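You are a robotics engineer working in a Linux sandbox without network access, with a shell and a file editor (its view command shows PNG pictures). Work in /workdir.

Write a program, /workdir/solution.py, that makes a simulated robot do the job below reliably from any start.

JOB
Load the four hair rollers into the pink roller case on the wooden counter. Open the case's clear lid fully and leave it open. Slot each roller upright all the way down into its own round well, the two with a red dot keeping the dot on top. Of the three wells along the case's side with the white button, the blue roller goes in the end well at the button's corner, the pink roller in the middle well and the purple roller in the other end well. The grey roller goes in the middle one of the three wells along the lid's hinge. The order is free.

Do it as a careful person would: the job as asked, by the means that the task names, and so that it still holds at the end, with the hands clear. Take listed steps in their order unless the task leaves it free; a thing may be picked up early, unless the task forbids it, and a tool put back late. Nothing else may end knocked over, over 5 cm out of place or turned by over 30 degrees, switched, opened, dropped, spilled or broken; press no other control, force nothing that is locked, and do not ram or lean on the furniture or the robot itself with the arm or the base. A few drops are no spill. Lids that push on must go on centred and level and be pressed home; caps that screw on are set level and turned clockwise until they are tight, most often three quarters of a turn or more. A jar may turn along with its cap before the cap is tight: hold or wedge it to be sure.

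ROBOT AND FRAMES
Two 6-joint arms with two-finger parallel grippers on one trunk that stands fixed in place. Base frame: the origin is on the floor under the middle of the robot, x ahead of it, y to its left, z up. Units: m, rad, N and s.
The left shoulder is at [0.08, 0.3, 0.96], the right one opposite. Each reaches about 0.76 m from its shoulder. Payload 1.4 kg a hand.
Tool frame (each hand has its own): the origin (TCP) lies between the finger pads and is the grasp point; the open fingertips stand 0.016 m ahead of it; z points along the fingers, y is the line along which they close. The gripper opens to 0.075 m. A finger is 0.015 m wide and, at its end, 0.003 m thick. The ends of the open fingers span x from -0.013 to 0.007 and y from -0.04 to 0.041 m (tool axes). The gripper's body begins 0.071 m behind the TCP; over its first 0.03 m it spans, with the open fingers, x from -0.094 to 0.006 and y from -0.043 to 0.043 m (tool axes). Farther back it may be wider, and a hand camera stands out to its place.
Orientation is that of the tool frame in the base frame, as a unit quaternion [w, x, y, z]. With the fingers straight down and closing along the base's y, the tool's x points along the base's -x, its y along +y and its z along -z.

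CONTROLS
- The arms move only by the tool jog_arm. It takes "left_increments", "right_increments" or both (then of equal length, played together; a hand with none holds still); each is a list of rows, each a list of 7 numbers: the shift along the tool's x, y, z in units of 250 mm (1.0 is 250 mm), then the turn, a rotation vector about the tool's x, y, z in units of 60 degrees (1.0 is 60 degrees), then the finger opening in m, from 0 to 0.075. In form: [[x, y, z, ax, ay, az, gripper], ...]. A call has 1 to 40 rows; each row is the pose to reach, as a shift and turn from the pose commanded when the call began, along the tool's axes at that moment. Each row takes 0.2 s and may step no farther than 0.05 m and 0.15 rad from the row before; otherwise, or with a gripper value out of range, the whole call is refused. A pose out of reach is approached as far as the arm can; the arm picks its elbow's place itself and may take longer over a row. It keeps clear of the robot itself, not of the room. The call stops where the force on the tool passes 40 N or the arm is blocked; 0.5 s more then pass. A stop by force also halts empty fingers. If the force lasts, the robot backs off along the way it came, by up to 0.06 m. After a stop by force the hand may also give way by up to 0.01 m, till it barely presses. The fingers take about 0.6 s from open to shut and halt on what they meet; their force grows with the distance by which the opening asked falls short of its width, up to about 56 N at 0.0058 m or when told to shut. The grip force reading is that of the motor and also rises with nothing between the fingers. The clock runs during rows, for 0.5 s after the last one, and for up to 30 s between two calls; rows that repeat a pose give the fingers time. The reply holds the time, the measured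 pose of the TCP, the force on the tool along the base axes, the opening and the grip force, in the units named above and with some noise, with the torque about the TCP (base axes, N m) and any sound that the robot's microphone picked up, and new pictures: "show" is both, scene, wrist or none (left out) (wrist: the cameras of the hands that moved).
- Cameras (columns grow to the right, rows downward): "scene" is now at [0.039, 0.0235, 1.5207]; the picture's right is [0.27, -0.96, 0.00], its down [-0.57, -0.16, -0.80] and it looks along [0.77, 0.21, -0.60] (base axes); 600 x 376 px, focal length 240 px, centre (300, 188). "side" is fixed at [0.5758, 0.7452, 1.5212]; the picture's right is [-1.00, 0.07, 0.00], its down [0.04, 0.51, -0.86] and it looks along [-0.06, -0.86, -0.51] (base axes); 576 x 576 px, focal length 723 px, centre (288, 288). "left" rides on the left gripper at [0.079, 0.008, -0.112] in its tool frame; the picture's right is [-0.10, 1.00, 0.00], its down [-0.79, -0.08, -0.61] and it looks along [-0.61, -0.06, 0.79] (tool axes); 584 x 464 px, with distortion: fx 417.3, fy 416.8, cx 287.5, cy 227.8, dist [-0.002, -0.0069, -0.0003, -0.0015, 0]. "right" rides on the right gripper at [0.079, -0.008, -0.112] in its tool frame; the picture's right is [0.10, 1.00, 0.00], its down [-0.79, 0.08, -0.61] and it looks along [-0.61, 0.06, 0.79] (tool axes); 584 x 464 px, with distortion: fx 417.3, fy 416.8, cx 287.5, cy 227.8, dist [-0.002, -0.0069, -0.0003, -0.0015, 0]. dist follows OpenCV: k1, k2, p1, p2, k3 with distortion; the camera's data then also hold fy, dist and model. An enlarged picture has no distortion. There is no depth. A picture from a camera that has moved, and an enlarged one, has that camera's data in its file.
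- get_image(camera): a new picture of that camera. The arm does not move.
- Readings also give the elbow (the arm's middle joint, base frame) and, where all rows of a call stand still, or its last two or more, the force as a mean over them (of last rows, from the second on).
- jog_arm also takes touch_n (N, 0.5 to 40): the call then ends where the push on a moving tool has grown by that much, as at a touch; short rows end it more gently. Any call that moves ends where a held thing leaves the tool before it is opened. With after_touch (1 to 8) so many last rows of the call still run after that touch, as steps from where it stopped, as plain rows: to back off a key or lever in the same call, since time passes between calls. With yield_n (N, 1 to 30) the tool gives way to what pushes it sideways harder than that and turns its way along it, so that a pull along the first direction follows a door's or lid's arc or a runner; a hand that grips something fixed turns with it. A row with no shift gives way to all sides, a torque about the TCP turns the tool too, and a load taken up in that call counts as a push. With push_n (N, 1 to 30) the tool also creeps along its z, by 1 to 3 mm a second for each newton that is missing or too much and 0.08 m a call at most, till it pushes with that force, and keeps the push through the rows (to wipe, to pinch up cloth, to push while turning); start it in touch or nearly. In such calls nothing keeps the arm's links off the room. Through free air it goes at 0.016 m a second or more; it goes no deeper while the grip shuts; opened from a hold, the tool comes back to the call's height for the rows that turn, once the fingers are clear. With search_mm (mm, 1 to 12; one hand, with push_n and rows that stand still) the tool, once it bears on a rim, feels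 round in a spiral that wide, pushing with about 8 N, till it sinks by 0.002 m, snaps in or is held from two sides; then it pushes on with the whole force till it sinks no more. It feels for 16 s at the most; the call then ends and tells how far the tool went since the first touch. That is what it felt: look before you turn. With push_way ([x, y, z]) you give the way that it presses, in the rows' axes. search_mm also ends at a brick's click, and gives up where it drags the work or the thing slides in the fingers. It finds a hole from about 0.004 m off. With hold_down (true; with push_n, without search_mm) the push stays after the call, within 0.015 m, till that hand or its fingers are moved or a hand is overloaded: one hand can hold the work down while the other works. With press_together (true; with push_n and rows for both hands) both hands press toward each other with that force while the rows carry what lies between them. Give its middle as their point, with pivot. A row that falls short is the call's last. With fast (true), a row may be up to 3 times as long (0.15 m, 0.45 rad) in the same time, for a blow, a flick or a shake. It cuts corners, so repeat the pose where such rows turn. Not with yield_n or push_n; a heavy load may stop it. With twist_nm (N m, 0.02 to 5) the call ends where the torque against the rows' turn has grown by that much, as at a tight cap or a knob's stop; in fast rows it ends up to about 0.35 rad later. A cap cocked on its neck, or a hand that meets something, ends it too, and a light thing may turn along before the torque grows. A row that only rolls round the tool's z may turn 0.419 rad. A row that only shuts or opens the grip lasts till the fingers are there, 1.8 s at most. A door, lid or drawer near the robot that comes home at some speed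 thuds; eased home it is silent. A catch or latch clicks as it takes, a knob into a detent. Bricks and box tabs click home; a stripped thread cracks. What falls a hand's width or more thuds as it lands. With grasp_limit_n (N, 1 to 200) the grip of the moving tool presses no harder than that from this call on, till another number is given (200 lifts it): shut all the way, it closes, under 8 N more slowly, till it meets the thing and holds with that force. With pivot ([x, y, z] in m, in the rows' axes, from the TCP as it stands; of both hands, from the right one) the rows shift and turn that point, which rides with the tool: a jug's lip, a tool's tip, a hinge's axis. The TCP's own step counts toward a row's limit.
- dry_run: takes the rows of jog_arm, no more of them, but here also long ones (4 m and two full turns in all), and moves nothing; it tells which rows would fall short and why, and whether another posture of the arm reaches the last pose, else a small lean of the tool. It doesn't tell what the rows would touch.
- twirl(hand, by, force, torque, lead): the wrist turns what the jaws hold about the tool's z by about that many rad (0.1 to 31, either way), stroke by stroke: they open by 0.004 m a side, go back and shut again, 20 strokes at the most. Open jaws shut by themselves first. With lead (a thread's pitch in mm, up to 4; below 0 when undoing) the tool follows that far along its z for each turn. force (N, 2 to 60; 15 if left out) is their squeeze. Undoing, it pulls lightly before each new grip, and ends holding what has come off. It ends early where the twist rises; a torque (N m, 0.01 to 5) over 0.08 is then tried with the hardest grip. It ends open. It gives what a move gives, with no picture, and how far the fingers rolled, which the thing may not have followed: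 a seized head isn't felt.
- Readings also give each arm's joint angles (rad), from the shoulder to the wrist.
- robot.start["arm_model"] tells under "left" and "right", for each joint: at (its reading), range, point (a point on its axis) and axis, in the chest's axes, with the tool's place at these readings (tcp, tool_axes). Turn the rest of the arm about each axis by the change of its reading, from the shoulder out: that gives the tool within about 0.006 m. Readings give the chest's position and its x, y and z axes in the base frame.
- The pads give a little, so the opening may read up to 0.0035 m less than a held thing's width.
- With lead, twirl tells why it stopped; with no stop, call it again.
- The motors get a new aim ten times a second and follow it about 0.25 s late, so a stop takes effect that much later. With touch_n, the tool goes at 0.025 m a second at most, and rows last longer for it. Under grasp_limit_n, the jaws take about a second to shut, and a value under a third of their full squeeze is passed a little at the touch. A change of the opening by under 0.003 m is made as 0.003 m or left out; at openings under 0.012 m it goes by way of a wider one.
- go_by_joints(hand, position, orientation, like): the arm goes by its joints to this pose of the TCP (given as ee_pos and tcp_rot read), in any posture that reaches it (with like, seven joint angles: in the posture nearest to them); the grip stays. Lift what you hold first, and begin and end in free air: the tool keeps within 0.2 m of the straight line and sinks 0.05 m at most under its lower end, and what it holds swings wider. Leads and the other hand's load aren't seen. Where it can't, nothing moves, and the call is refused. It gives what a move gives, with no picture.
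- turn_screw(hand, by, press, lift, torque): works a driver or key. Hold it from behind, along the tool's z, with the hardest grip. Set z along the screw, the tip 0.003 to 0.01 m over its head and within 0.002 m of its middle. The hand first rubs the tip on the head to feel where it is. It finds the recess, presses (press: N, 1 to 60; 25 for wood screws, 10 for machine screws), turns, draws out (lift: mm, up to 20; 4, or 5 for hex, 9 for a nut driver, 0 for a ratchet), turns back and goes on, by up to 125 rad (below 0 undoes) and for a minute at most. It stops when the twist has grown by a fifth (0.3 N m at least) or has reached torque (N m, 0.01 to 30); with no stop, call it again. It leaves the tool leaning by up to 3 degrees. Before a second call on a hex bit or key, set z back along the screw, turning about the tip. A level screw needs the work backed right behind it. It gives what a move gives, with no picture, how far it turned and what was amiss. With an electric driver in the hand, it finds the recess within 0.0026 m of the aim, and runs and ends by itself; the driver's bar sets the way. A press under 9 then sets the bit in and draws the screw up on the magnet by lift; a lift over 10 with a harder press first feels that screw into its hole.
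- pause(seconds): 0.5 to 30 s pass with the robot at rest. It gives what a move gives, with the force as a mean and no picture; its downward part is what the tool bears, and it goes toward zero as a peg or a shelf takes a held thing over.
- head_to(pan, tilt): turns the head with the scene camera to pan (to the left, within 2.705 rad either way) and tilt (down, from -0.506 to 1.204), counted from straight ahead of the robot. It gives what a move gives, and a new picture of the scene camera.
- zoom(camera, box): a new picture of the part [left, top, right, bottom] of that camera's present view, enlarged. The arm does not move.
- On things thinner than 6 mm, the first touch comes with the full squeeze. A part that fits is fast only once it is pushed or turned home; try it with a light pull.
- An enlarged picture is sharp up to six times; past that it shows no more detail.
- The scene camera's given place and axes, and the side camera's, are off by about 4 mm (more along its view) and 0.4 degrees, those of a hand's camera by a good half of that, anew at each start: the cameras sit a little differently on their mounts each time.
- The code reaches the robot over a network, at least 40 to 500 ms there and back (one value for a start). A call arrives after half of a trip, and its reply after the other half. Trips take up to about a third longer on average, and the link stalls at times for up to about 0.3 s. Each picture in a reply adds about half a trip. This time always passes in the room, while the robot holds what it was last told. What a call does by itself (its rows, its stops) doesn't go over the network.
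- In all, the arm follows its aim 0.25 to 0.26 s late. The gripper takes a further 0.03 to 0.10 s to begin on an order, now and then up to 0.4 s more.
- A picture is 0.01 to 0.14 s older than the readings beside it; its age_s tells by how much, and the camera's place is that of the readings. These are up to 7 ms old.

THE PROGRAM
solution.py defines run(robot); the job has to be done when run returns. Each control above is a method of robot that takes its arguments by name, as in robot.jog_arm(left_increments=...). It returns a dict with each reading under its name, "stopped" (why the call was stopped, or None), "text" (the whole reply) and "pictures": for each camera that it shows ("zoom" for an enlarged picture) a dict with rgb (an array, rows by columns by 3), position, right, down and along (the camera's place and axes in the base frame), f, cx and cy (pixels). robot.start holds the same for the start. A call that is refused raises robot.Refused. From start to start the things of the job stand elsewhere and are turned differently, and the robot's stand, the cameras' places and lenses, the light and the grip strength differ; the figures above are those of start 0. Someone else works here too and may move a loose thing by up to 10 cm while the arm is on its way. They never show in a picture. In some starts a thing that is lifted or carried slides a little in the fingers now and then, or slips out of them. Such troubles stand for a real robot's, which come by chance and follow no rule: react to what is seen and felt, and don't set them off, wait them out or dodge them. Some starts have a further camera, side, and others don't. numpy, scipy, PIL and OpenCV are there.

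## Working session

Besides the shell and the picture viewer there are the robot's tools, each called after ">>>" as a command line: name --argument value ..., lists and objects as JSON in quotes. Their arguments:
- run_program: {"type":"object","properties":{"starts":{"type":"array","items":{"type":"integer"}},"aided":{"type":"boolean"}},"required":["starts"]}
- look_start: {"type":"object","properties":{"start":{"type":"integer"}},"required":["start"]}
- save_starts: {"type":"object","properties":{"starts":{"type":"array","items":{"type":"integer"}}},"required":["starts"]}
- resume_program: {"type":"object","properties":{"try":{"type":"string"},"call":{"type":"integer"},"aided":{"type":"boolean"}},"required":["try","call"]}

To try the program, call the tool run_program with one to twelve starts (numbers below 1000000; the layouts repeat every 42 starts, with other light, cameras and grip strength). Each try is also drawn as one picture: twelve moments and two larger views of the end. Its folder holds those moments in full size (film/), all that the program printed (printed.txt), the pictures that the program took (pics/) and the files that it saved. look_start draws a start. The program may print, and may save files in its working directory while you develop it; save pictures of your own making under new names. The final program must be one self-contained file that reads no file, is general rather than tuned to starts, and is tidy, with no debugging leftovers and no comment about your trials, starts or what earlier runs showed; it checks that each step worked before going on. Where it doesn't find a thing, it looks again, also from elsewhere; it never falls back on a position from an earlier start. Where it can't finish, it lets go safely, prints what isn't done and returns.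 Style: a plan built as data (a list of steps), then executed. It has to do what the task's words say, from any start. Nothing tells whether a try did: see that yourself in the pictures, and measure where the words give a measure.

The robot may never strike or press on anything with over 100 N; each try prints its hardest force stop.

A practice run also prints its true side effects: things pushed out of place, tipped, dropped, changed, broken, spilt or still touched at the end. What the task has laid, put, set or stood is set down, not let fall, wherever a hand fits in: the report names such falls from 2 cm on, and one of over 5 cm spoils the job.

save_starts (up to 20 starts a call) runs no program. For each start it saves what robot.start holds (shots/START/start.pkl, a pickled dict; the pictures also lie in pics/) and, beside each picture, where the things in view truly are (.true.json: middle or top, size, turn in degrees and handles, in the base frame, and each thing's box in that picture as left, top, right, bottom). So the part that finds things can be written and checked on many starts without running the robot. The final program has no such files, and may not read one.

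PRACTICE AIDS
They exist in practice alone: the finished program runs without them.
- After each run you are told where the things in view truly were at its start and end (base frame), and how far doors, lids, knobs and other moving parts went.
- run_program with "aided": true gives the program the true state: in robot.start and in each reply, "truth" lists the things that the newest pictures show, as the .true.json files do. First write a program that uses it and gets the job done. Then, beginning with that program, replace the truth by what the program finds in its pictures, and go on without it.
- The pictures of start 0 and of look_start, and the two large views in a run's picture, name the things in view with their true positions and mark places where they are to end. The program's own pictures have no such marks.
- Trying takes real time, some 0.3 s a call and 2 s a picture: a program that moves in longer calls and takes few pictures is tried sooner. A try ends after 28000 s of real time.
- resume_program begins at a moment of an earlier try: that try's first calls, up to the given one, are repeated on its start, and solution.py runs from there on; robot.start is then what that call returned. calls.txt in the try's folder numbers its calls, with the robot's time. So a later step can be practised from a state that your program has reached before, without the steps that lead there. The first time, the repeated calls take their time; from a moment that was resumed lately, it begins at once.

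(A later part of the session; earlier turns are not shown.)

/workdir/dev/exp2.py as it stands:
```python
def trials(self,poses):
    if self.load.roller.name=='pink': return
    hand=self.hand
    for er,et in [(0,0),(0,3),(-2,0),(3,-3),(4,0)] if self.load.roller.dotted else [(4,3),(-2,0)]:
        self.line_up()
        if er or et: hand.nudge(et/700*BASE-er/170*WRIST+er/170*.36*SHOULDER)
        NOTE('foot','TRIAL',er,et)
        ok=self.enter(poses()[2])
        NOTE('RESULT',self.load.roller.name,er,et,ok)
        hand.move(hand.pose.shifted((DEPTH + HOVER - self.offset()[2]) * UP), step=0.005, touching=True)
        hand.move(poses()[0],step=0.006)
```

```bash
cd /workdir && wc -l src/*.py dev/rec.py dev/exp2.py && cat dev/build.sh && cat src/a_head.py src/b_arm.py
```

```text
   89 src/a_head.py
  205 src/b_arm.py
  362 src/c_pic.py
  378 src/d_plan.py
  465 src/e_job.py
   53 dev/rec.py
   11 dev/exp2.py
 1563 total
cd /workdir; cat src/a_head.py src/b_arm.py src/c_pic.py src/d_plan.py src/e_job.py dev/rec.py > solution.py; python -c "import ast;ast.parse(open('solution.py').read())"
"""Open the roller case and stand each of the four hair rollers in its well.

The head camera finds the case and the rollers. Each arm is calibrated against the six metal rims of the wells,
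which its hand camera sees. The plan is a list of steps; each step is checked when it has run, and what is left
is planned anew from a fresh look.
"""
import itertools
from dataclasses import dataclass, replace
from functools import cache, cached_property
from operator import itemgetter

import cv2
import numpy as np
from scipy.optimize import least_squares
from scipy.spatial.transform import Rotation

UP = np.array([0.0, 0.0, 1.0])
OPEN = 0.075


class Failed(Exception):
    """A step did not have the effect that it should have had."""


# ---------------------------------------------------------------- geometry

def unit(v):
    return v / np.linalg.norm(v, axis=-1, keepdims=True)


def turn(vector):
    return cv2.Rodrigues(np.asarray(vector, float))[0]


def turn_vector(matrix):
    return Rotation.from_matrix(matrix).as_rotvec()


def heading(degrees):
    return np.array([np.cos(np.radians(degrees)), np.sin(np.radians(degrees)), 0.0])


def tool_axes(azimuth, pitch, roll=0.0):
    """Fingers swung up from straight down by pitch, towards azimuth, then rolled; all in degrees."""
    a, p, r = np.radians([azimuth, pitch, roll])
    return turn([0, 0, a]) @ turn([0, -p, 0]) @ np.diag([-1.0, 1.0, -1.0]) @ turn([0, 0, r])


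@dataclass
class Pose:
    p: np.ndarray
    R: np.ndarray

    def __matmul__(self, other):
        return Pose(self.p + self.R @ other.p, self.R @ other.R)

    def inverse(self):
        return Pose(-self.R.T @ self.p, self.R.T)

    def out(self, local):
        return np.asarray(local) @ self.R.T + self.p

    def into(self, world):
        return (np.asarray(world) - self.p) @ self.R

    def shifted(self, shift):
        return Pose(self.p + shift, self.R)

    def nudged(self, twist):
        return Pose(self.p + twist[:3], turn(twist[3:6]) @ self.R)

    def minus(self, other):
        return np.r_[self.p - other.p, turn_vector(self.R @ other.R.T)]


def between(a, b, step, angle_step):
    """Poses on the straight way from a to b, b included."""
    twist = b.minus(a)
    count = int(max(1, np.ceil(np.linalg.norm(twist[:3]) / step), np.ceil(np.linalg.norm(twist[3:]) / angle_step)))
    return [a.nudged(twist * i / count) for i in range(1, count + 1)]



def grid(*axes):
    return np.array(list(itertools.product(*axes)), float)


def span(limit, step):
    return np.linspace(-limit, limit, 2 * round(limit / step) + 1)

# ---------------------------------------------------------------- arms

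JOINTS = [0, 1, 3, 4, 5, 6]
BASE, SHOULDER, WRIST = np.eye(6)[[0, 1, 3]]
FRICTION_LAG = np.array([0.003, 0.0135, 0.0085, 0.008, 0.006, 0.0055])
BACKLASH = np.array([0.002, 0.0, 0.0, 0.0, 0.0015, 0.0018])
# Expected size of: six joint offsets, shift and tilt of the arm's foot, shift and turn of the camera's mount.
ERROR_SIZE = np.r_[0.012, 0.02, 0.02, 0.06, 0.04, 0.05, 0.015, 0.012, 0.006, 0.01, 0.012, [0.0025] * 3, [0.004] * 3]


class Kinematics:
    """Forward and inverse kinematics of one arm, from the model that the robot gives."""

    def __init__(self, start, side):
        model, chest = start["arm_model"][side], np.array(start["chest position"])
        self.at, self.limits = np.array(model["at"])[JOINTS], np.array(model["range"])[JOINTS]
        self.points, self.axes = np.array(model["point"])[JOINTS] + chest, unit(np.array(model["axis"])[JOINTS])
        self.home = Pose(np.array(model["tcp"]) + chest, Rotation.from_matrix(np.array(model["tool_axes"]).T).as_matrix())
        points, axes = self.points, self.axes
        wrist = points[5] + axes[5] * (np.cross(points[4] - points[5], axes[4]) @ np.cross(axes[5], axes[4]))
        self.wrist = self.home.into(wrist)
        self.links = np.linalg.norm(np.diff([points[1], points[2], points[3], wrist], axis=0), axis=1)
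        self.foot = np.r_[points[0, :2], points[1, 2]]
        self.shoulder = np.linalg.norm(points[1] - self.foot)
        self.signs = np.sign([axes[0, 2], 1, 1, 1, -axes[4] @ self.home.R[:, 0], axes[5] @ self.home.R[:, 2]])
        self.zeros = np.zeros(6)
        self.zeros = self.at - self.solve(self.home)[0]

    def solve(self, pose):
        """Joint angles for a pose, and how much of the arm's length is left over."""
        w = pose.out(self.wrist) - self.foot
        azimuth = np.arctan2(w[1], w[0])
        c, s = np.cos(azimuth), np.sin(azimuth)
        x, y, z = pose.R.T @ np.array([[c, -s, 0], [s, c, 0], [0, 0, 1]])
        slope = np.arctan2(z[2], z[0])
        upper, fore, hand = self.links
        a, b = np.hypot(w[0], w[1]) - self.shoulder - hand * np.cos(slope), w[2] - hand * np.sin(slope)
        span = np.hypot(a, b)
        bend = np.arccos(np.clip((span ** 2 - upper ** 2 - fore ** 2) / (2 * upper * fore), -1, 1))
        lift = np.arctan2(b, a) + np.arctan2(fore * np.sin(bend), upper + fore * np.cos(bend))
        level = np.array([z[2], 0, -z[0]])
        angles = [azimuth, -lift, bend, lift - bend - slope, np.arcsin(np.clip(z[1], -1, 1)),
                  np.arctan2(-y @ level, x @ level)]
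        return self.zeros + self.signs * angles, upper + fore - span

    def forward(self, joints):
        p, R = np.zeros(3), np.eye(3)
        for point, axis, angle in zip(self.points, self.axes, joints - self.at):
            step = turn(axis * angle)
            p, R = p + R @ (point - step @ point), R @ step
        return Pose(p, R) @ self.home


class Hand:
    """One arm with its gripper and camera. It is told true poses and makes up for reading errors and friction."""

    def __init__(self, robot, side):
        self.robot, self.side = robot, side
        self.outward = 1 if side == "left" else -1
        self.parking = Pose(np.array([0.34, 0.38 * self.outward, 0.99]), tool_axes(15 * self.outward, 18))
        self.model = Kinematics(robot.start, side)
        self.errors = np.zeros(len(ERROR_SIZE))
        self.fixes = []
        self.slack = np.zeros(6)
        self.opening = OPEN
        self.joints = self.mount = self.white = None
        self.note(robot.start)
        self.restart()

    def note(self, reply):
        w, x, y, z = reply[self.side + "_tcp_rot"]
        self.reading = Pose(np.array(reply[self.side + "_ee_pos"]), Rotation.from_quat([x, y, z, w]).as_matrix())
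        joints = self.model.solve(self.reading)[0]
        if self.joints is not None:
            self.slack = np.clip(self.slack - (joints - self.joints), -BACKLASH, BACKLASH)
        self.joints = joints
        self.gap = reply[self.side + "_finger_gap"]

    def restart(self):
        """Take the command to be where the arm is. Drift is what the friction model leaves unexplained."""
        self.command, self.trailing, self.lead, self.drift = self.reading, self.joints, np.zeros(6), np.zeros(6)

    # -- calibration

    def foot_error(self, errors):
        tilt = turn([errors[9], errors[10], 0])
        return Pose(self.model.foot - tilt @ self.model.foot + errors[6:9], tilt)

    def true_pose(self, joints, slack=0.0, errors=None):
        errors = self.errors if errors is None else errors
        return self.foot_error(errors) @ self.model.forward(joints + slack + errors[:6])

    def true_mount(self, errors=None):
        return self.mount.nudged((self.errors if errors is None else errors)[11:])

    @property
    def pose(self):
        return self.true_pose(self.joints, self.slack)

    @property
    def camera(self):
        return self.pose @ self.true_mount()

    def learn(self, camera):
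        """Take in where the hand camera was seen to be, and fit the arm's errors to all such fixes."""
        lever = np.eye(6)
        lever[:3, 3:] = np.cross(np.eye(3), 0.15 * camera.R[:, 2])
        noise = lever @ np.diag(np.r_[[0.0009] * 3, [0.0032] * 3] ** 2) @ lever.T
        self.fixes.append((self.joints, self.slack, camera, np.linalg.cholesky(np.linalg.inv(noise)).T))

        def misfit(x):
            errors = x * ERROR_SIZE
            mount = self.true_mount(errors)
            parts = [w @ (self.true_pose(q, slack, errors) @ mount).minus(seen) for q, slack, seen, w in self.fixes]
            at_home = self.true_pose(self.model.at, 0.0, errors).p - self.model.home.p
            return np.concatenate(parts + [x, at_home / 0.007])

        self.errors = least_squares(misfit, self.errors / ERROR_SIZE, max_nfev=6).x * ERROR_SIZE

    def joints_for(self, pose):
        joints, spare = self.model.solve(self.foot_error(self.errors).inverse() @ pose)
        return joints - self.errors[:6], spare

    def spare_reach(self, pose):
        """How much of the arm's length is left over at a pose; below zero where a joint can't get there."""
        joints, spare = self.joints_for(pose)
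        room = np.minimum(joints - self.model.limits[:, 0], self.model.limits[:, 1] - joints)
        return spare if room.min() > 0.08 else -1.0

    def azimuth_to(self, point):
        return np.degrees(np.arctan2(*(point - self.model.foot)[1::-1]))

    # -- motion

    @property
    def aim(self):
        """Where the hand would be if nothing held it back."""
        return self.true_pose(self.trailing, self.slack).nudged(self.drift)

    def swivelled(self, pose, lift, nod=0.0):
        """Where a pose goes if the wrist alone nods down by an angle, and the shoulder alone makes it so much higher."""
        joints = self.joints_for(pose)[0] + nod * WRIST
        low = self.true_pose(joints).p
        lever = np.linalg.norm((low - self.model.foot)[:2]) - self.model.shoulder
        return self.true_pose(joints - (pose.p[2] + lift - low[2]) / lever * SHOULDER)

    def move(self, *waypoints, opening=None, step=0.025, touching=False):
        """Go through true poses in straight lines, by at most one step in a row."""
        if opening is not None:
            self.opening = opening
        poses = [self.aim]
        for pose in waypoints:
            poses += between(poses[-1], pose, step / 2, 2 * step)
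        path = np.array([self.joints_for(pose.nudged(-self.drift))[0] for pose in poses])
        moved = np.linalg.norm(np.diff([pose.p for pose in poses], axis=0), axis=1)
        self.follow(path, np.maximum(moved, np.abs(np.diff(path, axis=0)).max(1) / 5) / step, touching)

    def nudge(self, turns, touching=False):
        """Turn some joints a little. Friction holds the others still, which keeps the motion exact."""
        self.follow(self.trailing + self.slack + np.outer([0, 1], turns), [np.abs(turns / (0.02 - 0.012 * SHOULDER)).max()], touching)

    def follow(self, path, lengths, touching):
        """Lead the joints along a path whose pieces take so many rows, slowing down at the end."""
        rows = np.cumsum(np.r_[0, np.add(lengths, 1e-6)])
        left = np.r_[0, np.cumsum(np.minimum(np.arange(1, rows[-1] + 5) / 4, 1))]
        times = rows[-1] - left[left < rows[-1]][::-1]
        commands, slack = [self.command], self.slack
        for wanted in np.transpose([np.interp(times, rows, joint) for joint in path.T]):
            slack = np.clip(slack - 8 * (wanted - slack - self.trailing), -BACKLASH, BACKLASH)
            self.lead = np.clip(self.lead + 8 * (wanted - slack - self.trailing), -FRICTION_LAG, FRICTION_LAG)
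            joints = np.clip(wanted - slack + self.lead, *(self.model.limits + [0.04, -0.04]).T)
            self.trailing = np.clip(self.trailing, joints - FRICTION_LAG, joints + FRICTION_LAG)
            commands += between(commands[-1], self.model.forward(joints), 0.048, 0.145)
        self.lead = joints - self.trailing
        commands = commands[1:] + commands[-1:]
        for first in range(0, len(commands), 40):
            self.jog(commands[first:first + 40])
        if not touching:
            self.drift = 0.6 * self.drift + 0.4 * self.reading.minus(self.model.forward(self.trailing))

    def jog(self, commands, **options):
        rows = [[*map(float, np.r_[d.p / 0.25, turn_vector(d.R) / np.radians(60), self.opening])]
                for d in (self.command.inverse() @ command for command in commands)]
        reply = self.robot.jog_arm(**{self.side + "_increments": rows}, **options)
        self.note(reply)
        self.command = commands[-1]
        if reply["stopped"] or "out of reach" in reply["text"]:
            self.restart()
            raise Failed(f"the {self.side} arm stopped short ({reply['stopped'] or 'out of reach'})")

    def settle(self, pose, tolerance=0.0025):
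        for _ in range(3):
            if np.linalg.norm(self.pose.p - pose.p) > tolerance:
                self.move(pose, step=0.006)

    def grip(self, opening, **options):
        self.opening = opening
        self.jog([self.command] * 3, **options)

    def look(self):
        picture = Picture(self.robot.get_image(camera=self.side)["pictures"][self.side], self.white)
        self.mount, self.white = self.mount or self.reading.inverse() @ picture.pose, picture.white
        picture.pose = self.camera
        return picture
```

```bash
cd /workdir && cat src/c_pic.py
```

```text
# ---------------------------------------------------------------- the things of the job

# The case's frame lies on the counter under the middle of the wells; x runs from the button's side to the hinge.
WELLS = np.array([[x, y] for x in (-0.026, 0.026) for y in (-0.06, 0.0, 0.06)])
WELL_RADIUS, RIM_RADIUS, FLOOR, RIM = 0.0205, 0.0215, 0.035, 0.057
DEPTH = RIM - FLOOR
BUTTON = np.array([-0.072, -0.05, 0.018])
HINGE = np.array([0.062, 0.0, 0.11])
LID_STOP = 105.0
# Boxes as (middle, half size). The lid's frame lies on the hinge.
CASE_BOXES = [((0, 0, 0.0175), (0.067, 0.105, 0.0175)), ((0, 0, 0.046), (0.048, 0.082, 0.011)),
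              ((0.063, 0, 0.055), (0.004, 0.1, 0.055)), (BUTTON, (0.006, 0.008, 0.008))]
TAB = ((-0.135, 0, -0.037), (0.005, 0.02, 0.002))
LID_BOXES = [((-0.0645, 0, 0), (0.0645, 0.11, 0.002)), ((-0.128, 0, -0.036), (0.001, 0.11, 0.036)), TAB,
             ((-0.0645, 0.109, -0.036), (0.0645, 0.001, 0.036)), ((-0.0645, -0.109, -0.036), (0.0645, 0.001, 0.036))]
LENGTH, RIB_DEPTH = 0.06, 0.001
COUNTER_HEIGHT = 0.85
PINK, WOOD = 10.0, -61.0


@dataclass(frozen=True)
class Roller:
    """A roller's frame lies in its middle, with z towards the end that belongs on top."""
    name: str
    radius: float
    ribs: int
    hue: float | None
    dotted: bool
    well: tuple


ROLLERS = [Roller("grey", 0.018, 7, None, True, (0.026, 0.0)),
           Roller("pink", 0.015, 6, PINK, False, (-0.026, 0.0)),
           Roller("blue", 0.017, 6, 152.0, False, (-0.026, -0.06)),
           Roller("purple", 0.018, 7, 54.0, True, (-0.026, 0.06))]


def lid_frame(case, angle):
    return case @ Pose(HINGE, turn([0, np.radians(angle), 0]))


def along_axis(centre, axis):
    """A frame whose z is the given axis, turned from upright by the shortest way."""
    side = np.cross(UP, axis) + [1e-9, 0, 0]
    return Pose(np.asarray(centre, float), turn(unit(side) * np.arccos(np.clip(axis[2], -1, 1))))


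def standing(foot):
    return along_axis(foot + LENGTH / 2 * UP, UP)


def stands(pose):
    return pose.R[2, 2] > 0.98


def flipped(pose):
    return along_axis(pose.p, -pose.R[:, 2])


# ---------------------------------------------------------------- pictures

class Picture:
    """A camera picture with the best known pose of its camera, and the tint that white things have in it."""

    def __init__(self, data, white=None):
        self.data, self.rgb = data, np.asarray(data["rgb"])
        axes = np.array([data["right"], data["down"], data["along"]]).T
        self.pose = Pose(np.array(data["position"], float), Rotation.from_matrix(axes).as_matrix())
        self.height, self.width = self.rgb.shape[:2]
        self.scale = np.array([data["f"], data.get("fy", data["f"])])
        self.centre = np.array([data["cx"], data["cy"]])
        self.smooth = cv2.GaussianBlur(self.rgb.astype(np.float32), (0, 0), 0.7)
        self.log = np.log(self.smooth + 10)
        self.tint = self.log[..., ::2] - self.log[..., 1:2]
        if white is None:
            pale = (np.linalg.norm(self.tint - [0.03, -0.07], axis=-1) < 0.2) & (self.smooth.max(-1) < 250)
            white = np.median(self.tint[pale & (self.log[..., 1] >= np.median(self.log[pale, 1]))], 0)
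        self.white, self.likenesses = white, {}

    def project(self, points):
        local = self.pose.into(points)
        depth = np.maximum(local[..., 2], 0.01)
        x, y = local[..., 0] / depth, local[..., 1] / depth
        if self.data.get("dist") is not None:
            k1, k2, p1, p2, k3 = self.data["dist"]
            r2 = np.minimum(x * x + y * y, 1.5)
            gain = 1 + r2 * (k1 + r2 * (k2 + r2 * k3))
            x, y = (x * gain + 2 * p1 * x * y + p2 * (r2 + 2 * x * x),
                    y * gain + p1 * (r2 + 2 * y * y) + 2 * p2 * x * y)
        return self.centre + self.scale * np.stack([x, y], -1)

    def on_level(self, pixels, height):
        flat = (np.asarray(pixels, float) - self.centre) / self.scale
        rays = np.concatenate([flat, np.ones_like(flat[..., :1])], -1) @ self.pose.R.T
        return self.pose.p + rays * ((height - self.pose.p[2]) / np.minimum(rays[..., 2:], -1e-3))

    def shows(self, pixels, border=2):
        return ((pixels > border) & (pixels < [self.width - 1 - border, self.height - 1 - border])).all(-1)

    def pixels_per_metre(self, point):
        return self.scale[0] / max(self.pose.into(point)[2], 0.05)

    def likeness(self, hue):
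        """How much every pixel looks like a hue in degrees, or like grey if there is none."""
        if hue not in self.likenesses:
            red, blue = np.moveaxis(self.tint - self.white, -1, 0)
            colourful = np.clip((np.hypot(red - 0.02, blue + 0.04) - 0.16) / 0.09, 0, 1)
            apart = (np.degrees(np.arctan2(blue, red)) - (hue or 0) + 180) % 360 - 180
            self.likenesses[hue] = 1 - colourful if hue is None else np.clip((32 - np.abs(apart)) / 12, 0, 1) * colourful
        return self.likenesses[hue]

    def contrast(self, points, others):
        change = sample(self.log, self.project(points)) - sample(self.log, self.project(others))
        return 1 - np.exp(-(change ** 2).sum(-1) / 0.08)

    def borders(self, hue, inner, outer):
        """How much the picture looks as if a thing of this hue ended between each inner and outer point."""
        pixels = self.project(inner)
        inside, outside = sample(self.likeness(hue), pixels), sample(self.likeness(hue), self.project(outer))
        return inside * (1 - 0.3 * outside) * self.contrast(inner, outer) * self.shows(pixels)


def sample(image, pixels):
    """Interpolated values of an image; beyond its border they are those of the border."""
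    flat = np.asarray(pixels, np.float32).reshape(-1, 2)
    padded = np.resize(flat, (len(flat) // 1000 + 1, 1000, 2))
    values = cv2.remap(image, padded, None, cv2.INTER_LINEAR, borderMode=cv2.BORDER_REPLICATE)
    return values.reshape(-1, *image.shape[2:])[:len(flat)].reshape(np.shape(pixels)[:-1] + image.shape[2:])


def swung(pose, twist, pivot):
    R = turn(twist[3:])
    return Pose(pivot + twist[:3] + R @ (pose.p - pivot), R @ pose.R)


def snap(picture, expected, spread, pivot, start, curve, strength, reaches):
    """Pull a thing's curves on to the marks that they make in a picture.

    The thing lies near the expected pose; spread is the matrix that makes a typical twist about the pivot of six
    numbers of size one. curve(pose) gives points and tangents in the thing's frame, and strength(pixels, normals)
    tells how clear a mark is, from 1 upward for a good one. Returns the pose and which points found their marks.
    """
    def posed(x):
        return swung(expected, spread @ x, pivot)

    x, found = np.array(start, float), np.zeros(0, bool)
    for reach in reaches:
        pose = posed(x)
        points, tangents = curve(pose)
        pixels = picture.project(pose.out(points))
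        ways = picture.project(pose.out(points + 1e-4 * tangents)) - pixels
        normals = unit(ways[:, ::-1] * [1, -1] + 1e-12)
        offsets = np.arange(-reach, reach + 0.01, 0.25)
        marks = strength(pixels[:, None] + offsets[:, None] * normals[:, None], normals[:, None])
        best = (np.minimum(marks, 3 + 0.1 * marks) * (1 - 0.3 * (offsets / reach) ** 2)).argmax(1)
        for _ in range(4):
            near = np.clip(best[:, None] + [0, -1, 1], 0, len(offsets) - 1)
            best = near[np.arange(len(best)), np.take_along_axis(marks, near, 1).argmax(1)]
        clear = marks[np.arange(len(best)), best]
        used = (best > 0) & (best < len(offsets) - 1) & (clear > 0.25) & picture.shows(pixels)
        weights = used * np.sqrt(np.clip(clear, 0, 1))
        targets = pixels + offsets[best, None] * normals

        def apart(x):
            return ((picture.project(posed(x).out(points)) - targets) * normals).sum(1)

        def misfit(x):
            errors = apart(x) / max(0.5, reach / 6)
            return np.r_[weights * np.sign(errors) * np.sqrt(np.log1p(errors ** 2)), 0.7 * x]

        x = least_squares(misfit, x, max_nfev=8).x
        found = used & (np.abs(apart(x)) < 1.0)
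    return posed(x), found


# ---------------------------------------------------------------- finding the case

def rim_curves(_pose=None):
    angles = np.tile(np.arange(48) * np.pi / 24, len(WELLS))
    outward = np.c_[np.cos(angles), np.sin(angles), 0 * angles]
    return np.c_[WELLS.repeat(48, 0), 0 * angles + RIM] + RIM_RADIUS * outward, np.cross(UP, outward)


def fit_case(picture, expected, spread, pivot, trials, shift):
    """The case's pose from the bright rims of its wells, and which points of the rims show.

    Each trial (six numbers, as for snap) is slid over the picture by up to so many pixels; the best is refined.
    """
    points = rim_curves()[0]
    width = 0.0018 * picture.pixels_per_metre(expected.out(RIM * UP))
    green = np.log(picture.rgb[..., 1].astype(np.float32) + 20)
    fine = cv2.GaussianBlur(green, (0, 0), max(0.6, 0.3 * width))
    ridges = fine - cv2.GaussianBlur(green, (0, 0), max(1.8, 1.2 * width))
    coarse = cv2.GaussianBlur(np.clip(ridges, 0, 0.08), (0, 0), 1.5)
    coarse = cv2.copyMakeBorder(coarse - cv2.GaussianBlur(coarse, (0, 0), 8), *[shift] * 4, cv2.BORDER_CONSTANT)
    best = (-np.inf,)
    for trial in trials:
        pixels = picture.project(swung(expected, spread @ trial, pivot).out(points))
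        shown = picture.shows(pixels)
        template = np.zeros(green.shape, np.float32)
        np.add.at(template, tuple(np.round(pixels[shown]).astype(int).T[::-1]), 1)
        _, score, _, corner = cv2.minMaxLoc(cv2.matchTemplate(coarse, template, cv2.TM_CCORR))
        if score > best[0]:
            best = (score, trial, shown, pixels[shown] + corner - shift)
    _, trial, shown, targets = best

    def misfit(x):
        return np.r_[(picture.project(swung(expected, spread @ x, pivot).out(points[shown])) - targets).ravel() / 5, x]

    def strength(pixels, normals):
        flanks = [sample(fine, pixels + side * max(2.0, 1.3 * width) * normals) for side in (-1, 1)]
        return sample(ridges, pixels) / 0.1 * (sample(fine, pixels) > np.maximum(*flanks))

    return snap(picture, expected, spread, pivot, least_squares(misfit, trial).x, rim_curves, strength, (6, 4, 3, 2, 2))


# ---------------------------------------------------------------- finding the rollers

def outline(roller, centres, axes, eye, grown=0.0, count=14):
    """Points on the outlines of rollers seen from the eye, and the tangents there."""
    centres, axes = np.atleast_2d(centres)[:, None], np.atleast_2d(axes)[:, None]
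    ahead = ((eye - centres) * axes).sum(-1, keepdims=True)
    across = eye - centres - ahead * axes + 1e-9
    towards, sideways = unit(across), np.cross(axes, unit(across))
    limb = np.arccos(np.clip(roller.radius / np.linalg.norm(across, axis=-1, keepdims=True), 0, 1))
    steps = ((np.arange(count) + 0.5) / count * 2 - 1)[:, None]
    points, tangents = [], []
    for side in (-1, 1):
        radius = roller.radius - RIB_DEPTH * np.abs(roller.ribs * (steps + 1) % 2 - 1) + grown
        points.append(centres + steps * LENGTH / 2 * axes + radius * (np.cos(limb) * towards + side * np.sin(limb) * sideways))
        tangents.append(axes + 0 * steps)
        facing = side * ahead > LENGTH / 2
        angles = np.where(facing, np.pi + (np.pi - limb) * steps, limb * steps)
        radius = roller.radius - RIB_DEPTH + grown
        points.append(centres + side * (LENGTH / 2 + grown) * axes
                      + radius * (np.cos(angles) * towards + np.sin(angles) * sideways))
        tangents.append(np.cos(angles) * sideways - np.sin(angles) * towards)
    return np.concatenate(points, 1), np.concatenate(tangents, 1)


def outline_scores(picture, roller, centres, axes, above=-np.inf, band=0.002):
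    """For each of many poses, how well the picture shows the roller there, from 0 to 1."""
    scores = [np.zeros(0)]
    for first in range(0, len(centres), 4000):
        part = slice(first, first + 4000)
        inner, outer = (outline(roller, centres[part], axes[part], picture.pose.p, grown, 8)[0]
                        for grown in (-band, band))
        counted = inner[..., 2] > above
        scores.append((picture.borders(roller.hue, inner, outer) * counted).sum(1) / np.maximum(counted.sum(1), 1))
    return np.concatenate(scores)


def fit_roller(picture, roller, expected, spread, trials=(), above=-np.inf):
    """A roller's pose from its outline above some height, and the share of that outline that shows.

    The fit starts from the expected pose and from the best few of the trials; spread and trials are as for snap.
    """
    density = picture.pixels_per_metre(expected.p)
    starts = [np.zeros(6)]
    if len(trials):
        twists = trials @ spread.T
        centres, axes = expected.p + twists[:, :3], Rotation.from_rotvec(twists[:, 3:]).apply(expected.R[:, 2])
        scores = outline_scores(picture, roller, centres, axes, above)
        leading = np.argsort(-scores)[:300]
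        scores[leading] += outline_scores(picture, roller, centres[leading], axes[leading], above, 0.001)
        for _ in range(3):
            starts.append(trials[scores.argmax()])
            scores[np.linalg.norm((twists - twists[scores.argmax()]) * [1, 1, 1, 0.03, 0.03, 0.03], axis=1) < 0.004] = -1

    def curve(pose):
        points, tangents = outline(roller, np.zeros(3), UP, pose.into(picture.pose.p), count=28)
        heights = pose.out(points[0])[:, 2]
        kept = heights > min(above, np.median(heights))
        return points[0, kept], tangents[0, kept]

    def strength(pixels, normals):
        before, after = (sample(picture.smooth, pixels + side * 0.8 * normals) for side in (-1, 1))
        step = np.linalg.norm(after - before, axis=-1) / (2.4 * np.sqrt(before.mean((1, 2))[:, None] + 10))
        away = (pixels - pixels.mean((0, 1))).mean(1, keepdims=True)
        outward = normals * np.sign((away * normals).sum(-1, keepdims=True))
        return step * sample(picture.likeness(roller.hue), pixels - max(2, density / 1000) * outward)

    reaches = [max(1.5, round(reach * density)) for reach in (0.003, 0.002, 0.0012, 0.0008)]
    fits = [snap(picture, expected, spread, expected.p, start, curve, strength, reaches) for start in starts]
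    shares = np.array([found.mean() for _, found in fits])
    best = (shares + 0.05 * (np.arange(len(fits)) == 0)).argmax()
    return fits[best][0], shares[best]


def end_marks(picture, roller, pose):
    """How clearly the end that faces the camera shows as an end, and how red its middle is."""
    eye = pose.into(picture.pose.p)
    end = np.sign(eye[2]) * LENGTH / 2 * UP
    around = np.array([heading(np.degrees(np.arctan2(eye[1], eye[0])) + angle) for angle in range(-60, 300, 30)])
    middle, ring = end + 0.002 * around, end + (roller.radius - 0.0028) * around
    wall = 0.9 * end + roller.radius * around[:5]
    marks = picture.contrast(pose.out(middle), pose.out(ring)).mean() + picture.contrast(pose.out(ring[:5]), pose.out(wall)).mean()
    log = sample(picture.log, picture.project(pose.out(middle)))
    return marks / 2, np.median(log[:, 0] - np.maximum(log[:, 1], log[:, 2]))


def find_resting(picture, roller, centres, axes, spread, above=-np.inf):
    """The score and the pose of the likeliest pair of a centre and an axis, refined and with its dotted end told."""
    best, pixels = (0.0, None), picture.project(centres)
    if not picture.shows(pixels).any():
        return best
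    blur = 0.005 * picture.pixels_per_metre(centres[picture.shows(pixels)].mean(0))
    coloured = sample(cv2.GaussianBlur(picture.likeness(roller.hue), (0, 0), blur), pixels) > 0.55
    centres = centres[coloured & picture.shows(pixels)]
    centres, axes = centres.repeat(len(axes), 0), np.tile(axes, (len(centres), 1))
    scores = outline_scores(picture, roller, centres, axes, above)
    for _ in range(3):
        if len(scores) and scores.max() > 0.25:
            first = scores.argmax()
            pose, share = fit_roller(picture, roller, along_axis(centres[first], axes[first]), np.diag(spread), (), above)
            marks, red = end_marks(picture, roller, pose)
            if roller.dotted and (red > 0.45) != (pose.into(picture.pose.p)[2] > 0):
                pose = flipped(pose)
            score = 0.4 * share + 0.4 * outline_scores(picture, roller, [pose.p], [pose.R[:, 2]], above)[0] + 0.2 * marks
            best = max(best, (score, pose), key=itemgetter(0))
            scores[np.linalg.norm(centres - centres[first], axis=1) < 0.008] = 0
    return best


def find_standing(picture, roller, spots):
    return find_resting(picture, roller, spots + LENGTH / 2 * UP, [UP], [0.004, 0.004, 0.0005, 0.005, 0.005, 0])


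def find_lying(picture, roller, spots):
    axes = [heading(angle) for angle in range(0, 180, 12)]
    return find_resting(picture, roller, spots[::2] + roller.radius * UP, axes, [0.004, 0.004, 0.0005, 0.005, 0.005, 0.15])


def find_askew(picture, roller, case):
    """A roller that leans in a well or lies on the rims."""
    axes = [tool_axes(azimuth, pitch)[:, 2] * -1 for pitch in range(0, 91, 15)
            for azimuth in np.linspace(0, 360, 1 + pitch // 4, endpoint=False)]
    centres = case.out(grid(span(0.06, 0.003), span(0.096, 0.003), [RIM + 0.014]))
    return find_resting(picture, roller, centres, axes, [0.004] * 3 + [0.15] * 3, case.p[2] + RIM + 0.004)


def lid_angle(picture, case):
    """The lid's angle from where its pink tab shows."""
    angles, scores = np.arange(-1, LID_STOP + 3, 0.5), []
    middle, half = np.array(TAB)
    middles = middle + grid([0], span(0.006, 0.001), [0])[:, None]
    for angle in angles:
        lid = lid_frame(case, angle)
        up = unit(np.cross(lid.into(picture.pose.p) - middle, [0, 1, 0]))
        height = np.abs(up) @ half
        marks = []
        for grown in (-0.0018, 0.0018):
            sides = grid([-height - grown, height + grown], np.linspace(-0.015, 0.015, 6))
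            ends = grid(span(height / 2, height / 2), [-half[1] - grown, half[1] + grown])
            marks.append(lid.out(middles + np.r_[sides, ends] @ [up, [0, 1, 0]]))
        votes = picture.borders(PINK, *marks)
        scores.append(np.prod([part.mean(1) + 0.02 for part in np.split(votes, 3, axis=1)], 0).max())
    scores = np.convolve(scores, [0.25, 0.5, 0.25], "same")
    NOTE("lid scores", scores.max() ** (1 / 3), scores[np.abs(angles - angles[scores.argmax()]) > 8].max() ** (1 / 3))
    return float(np.clip(angles[scores.argmax()], 0, LID_STOP))
```

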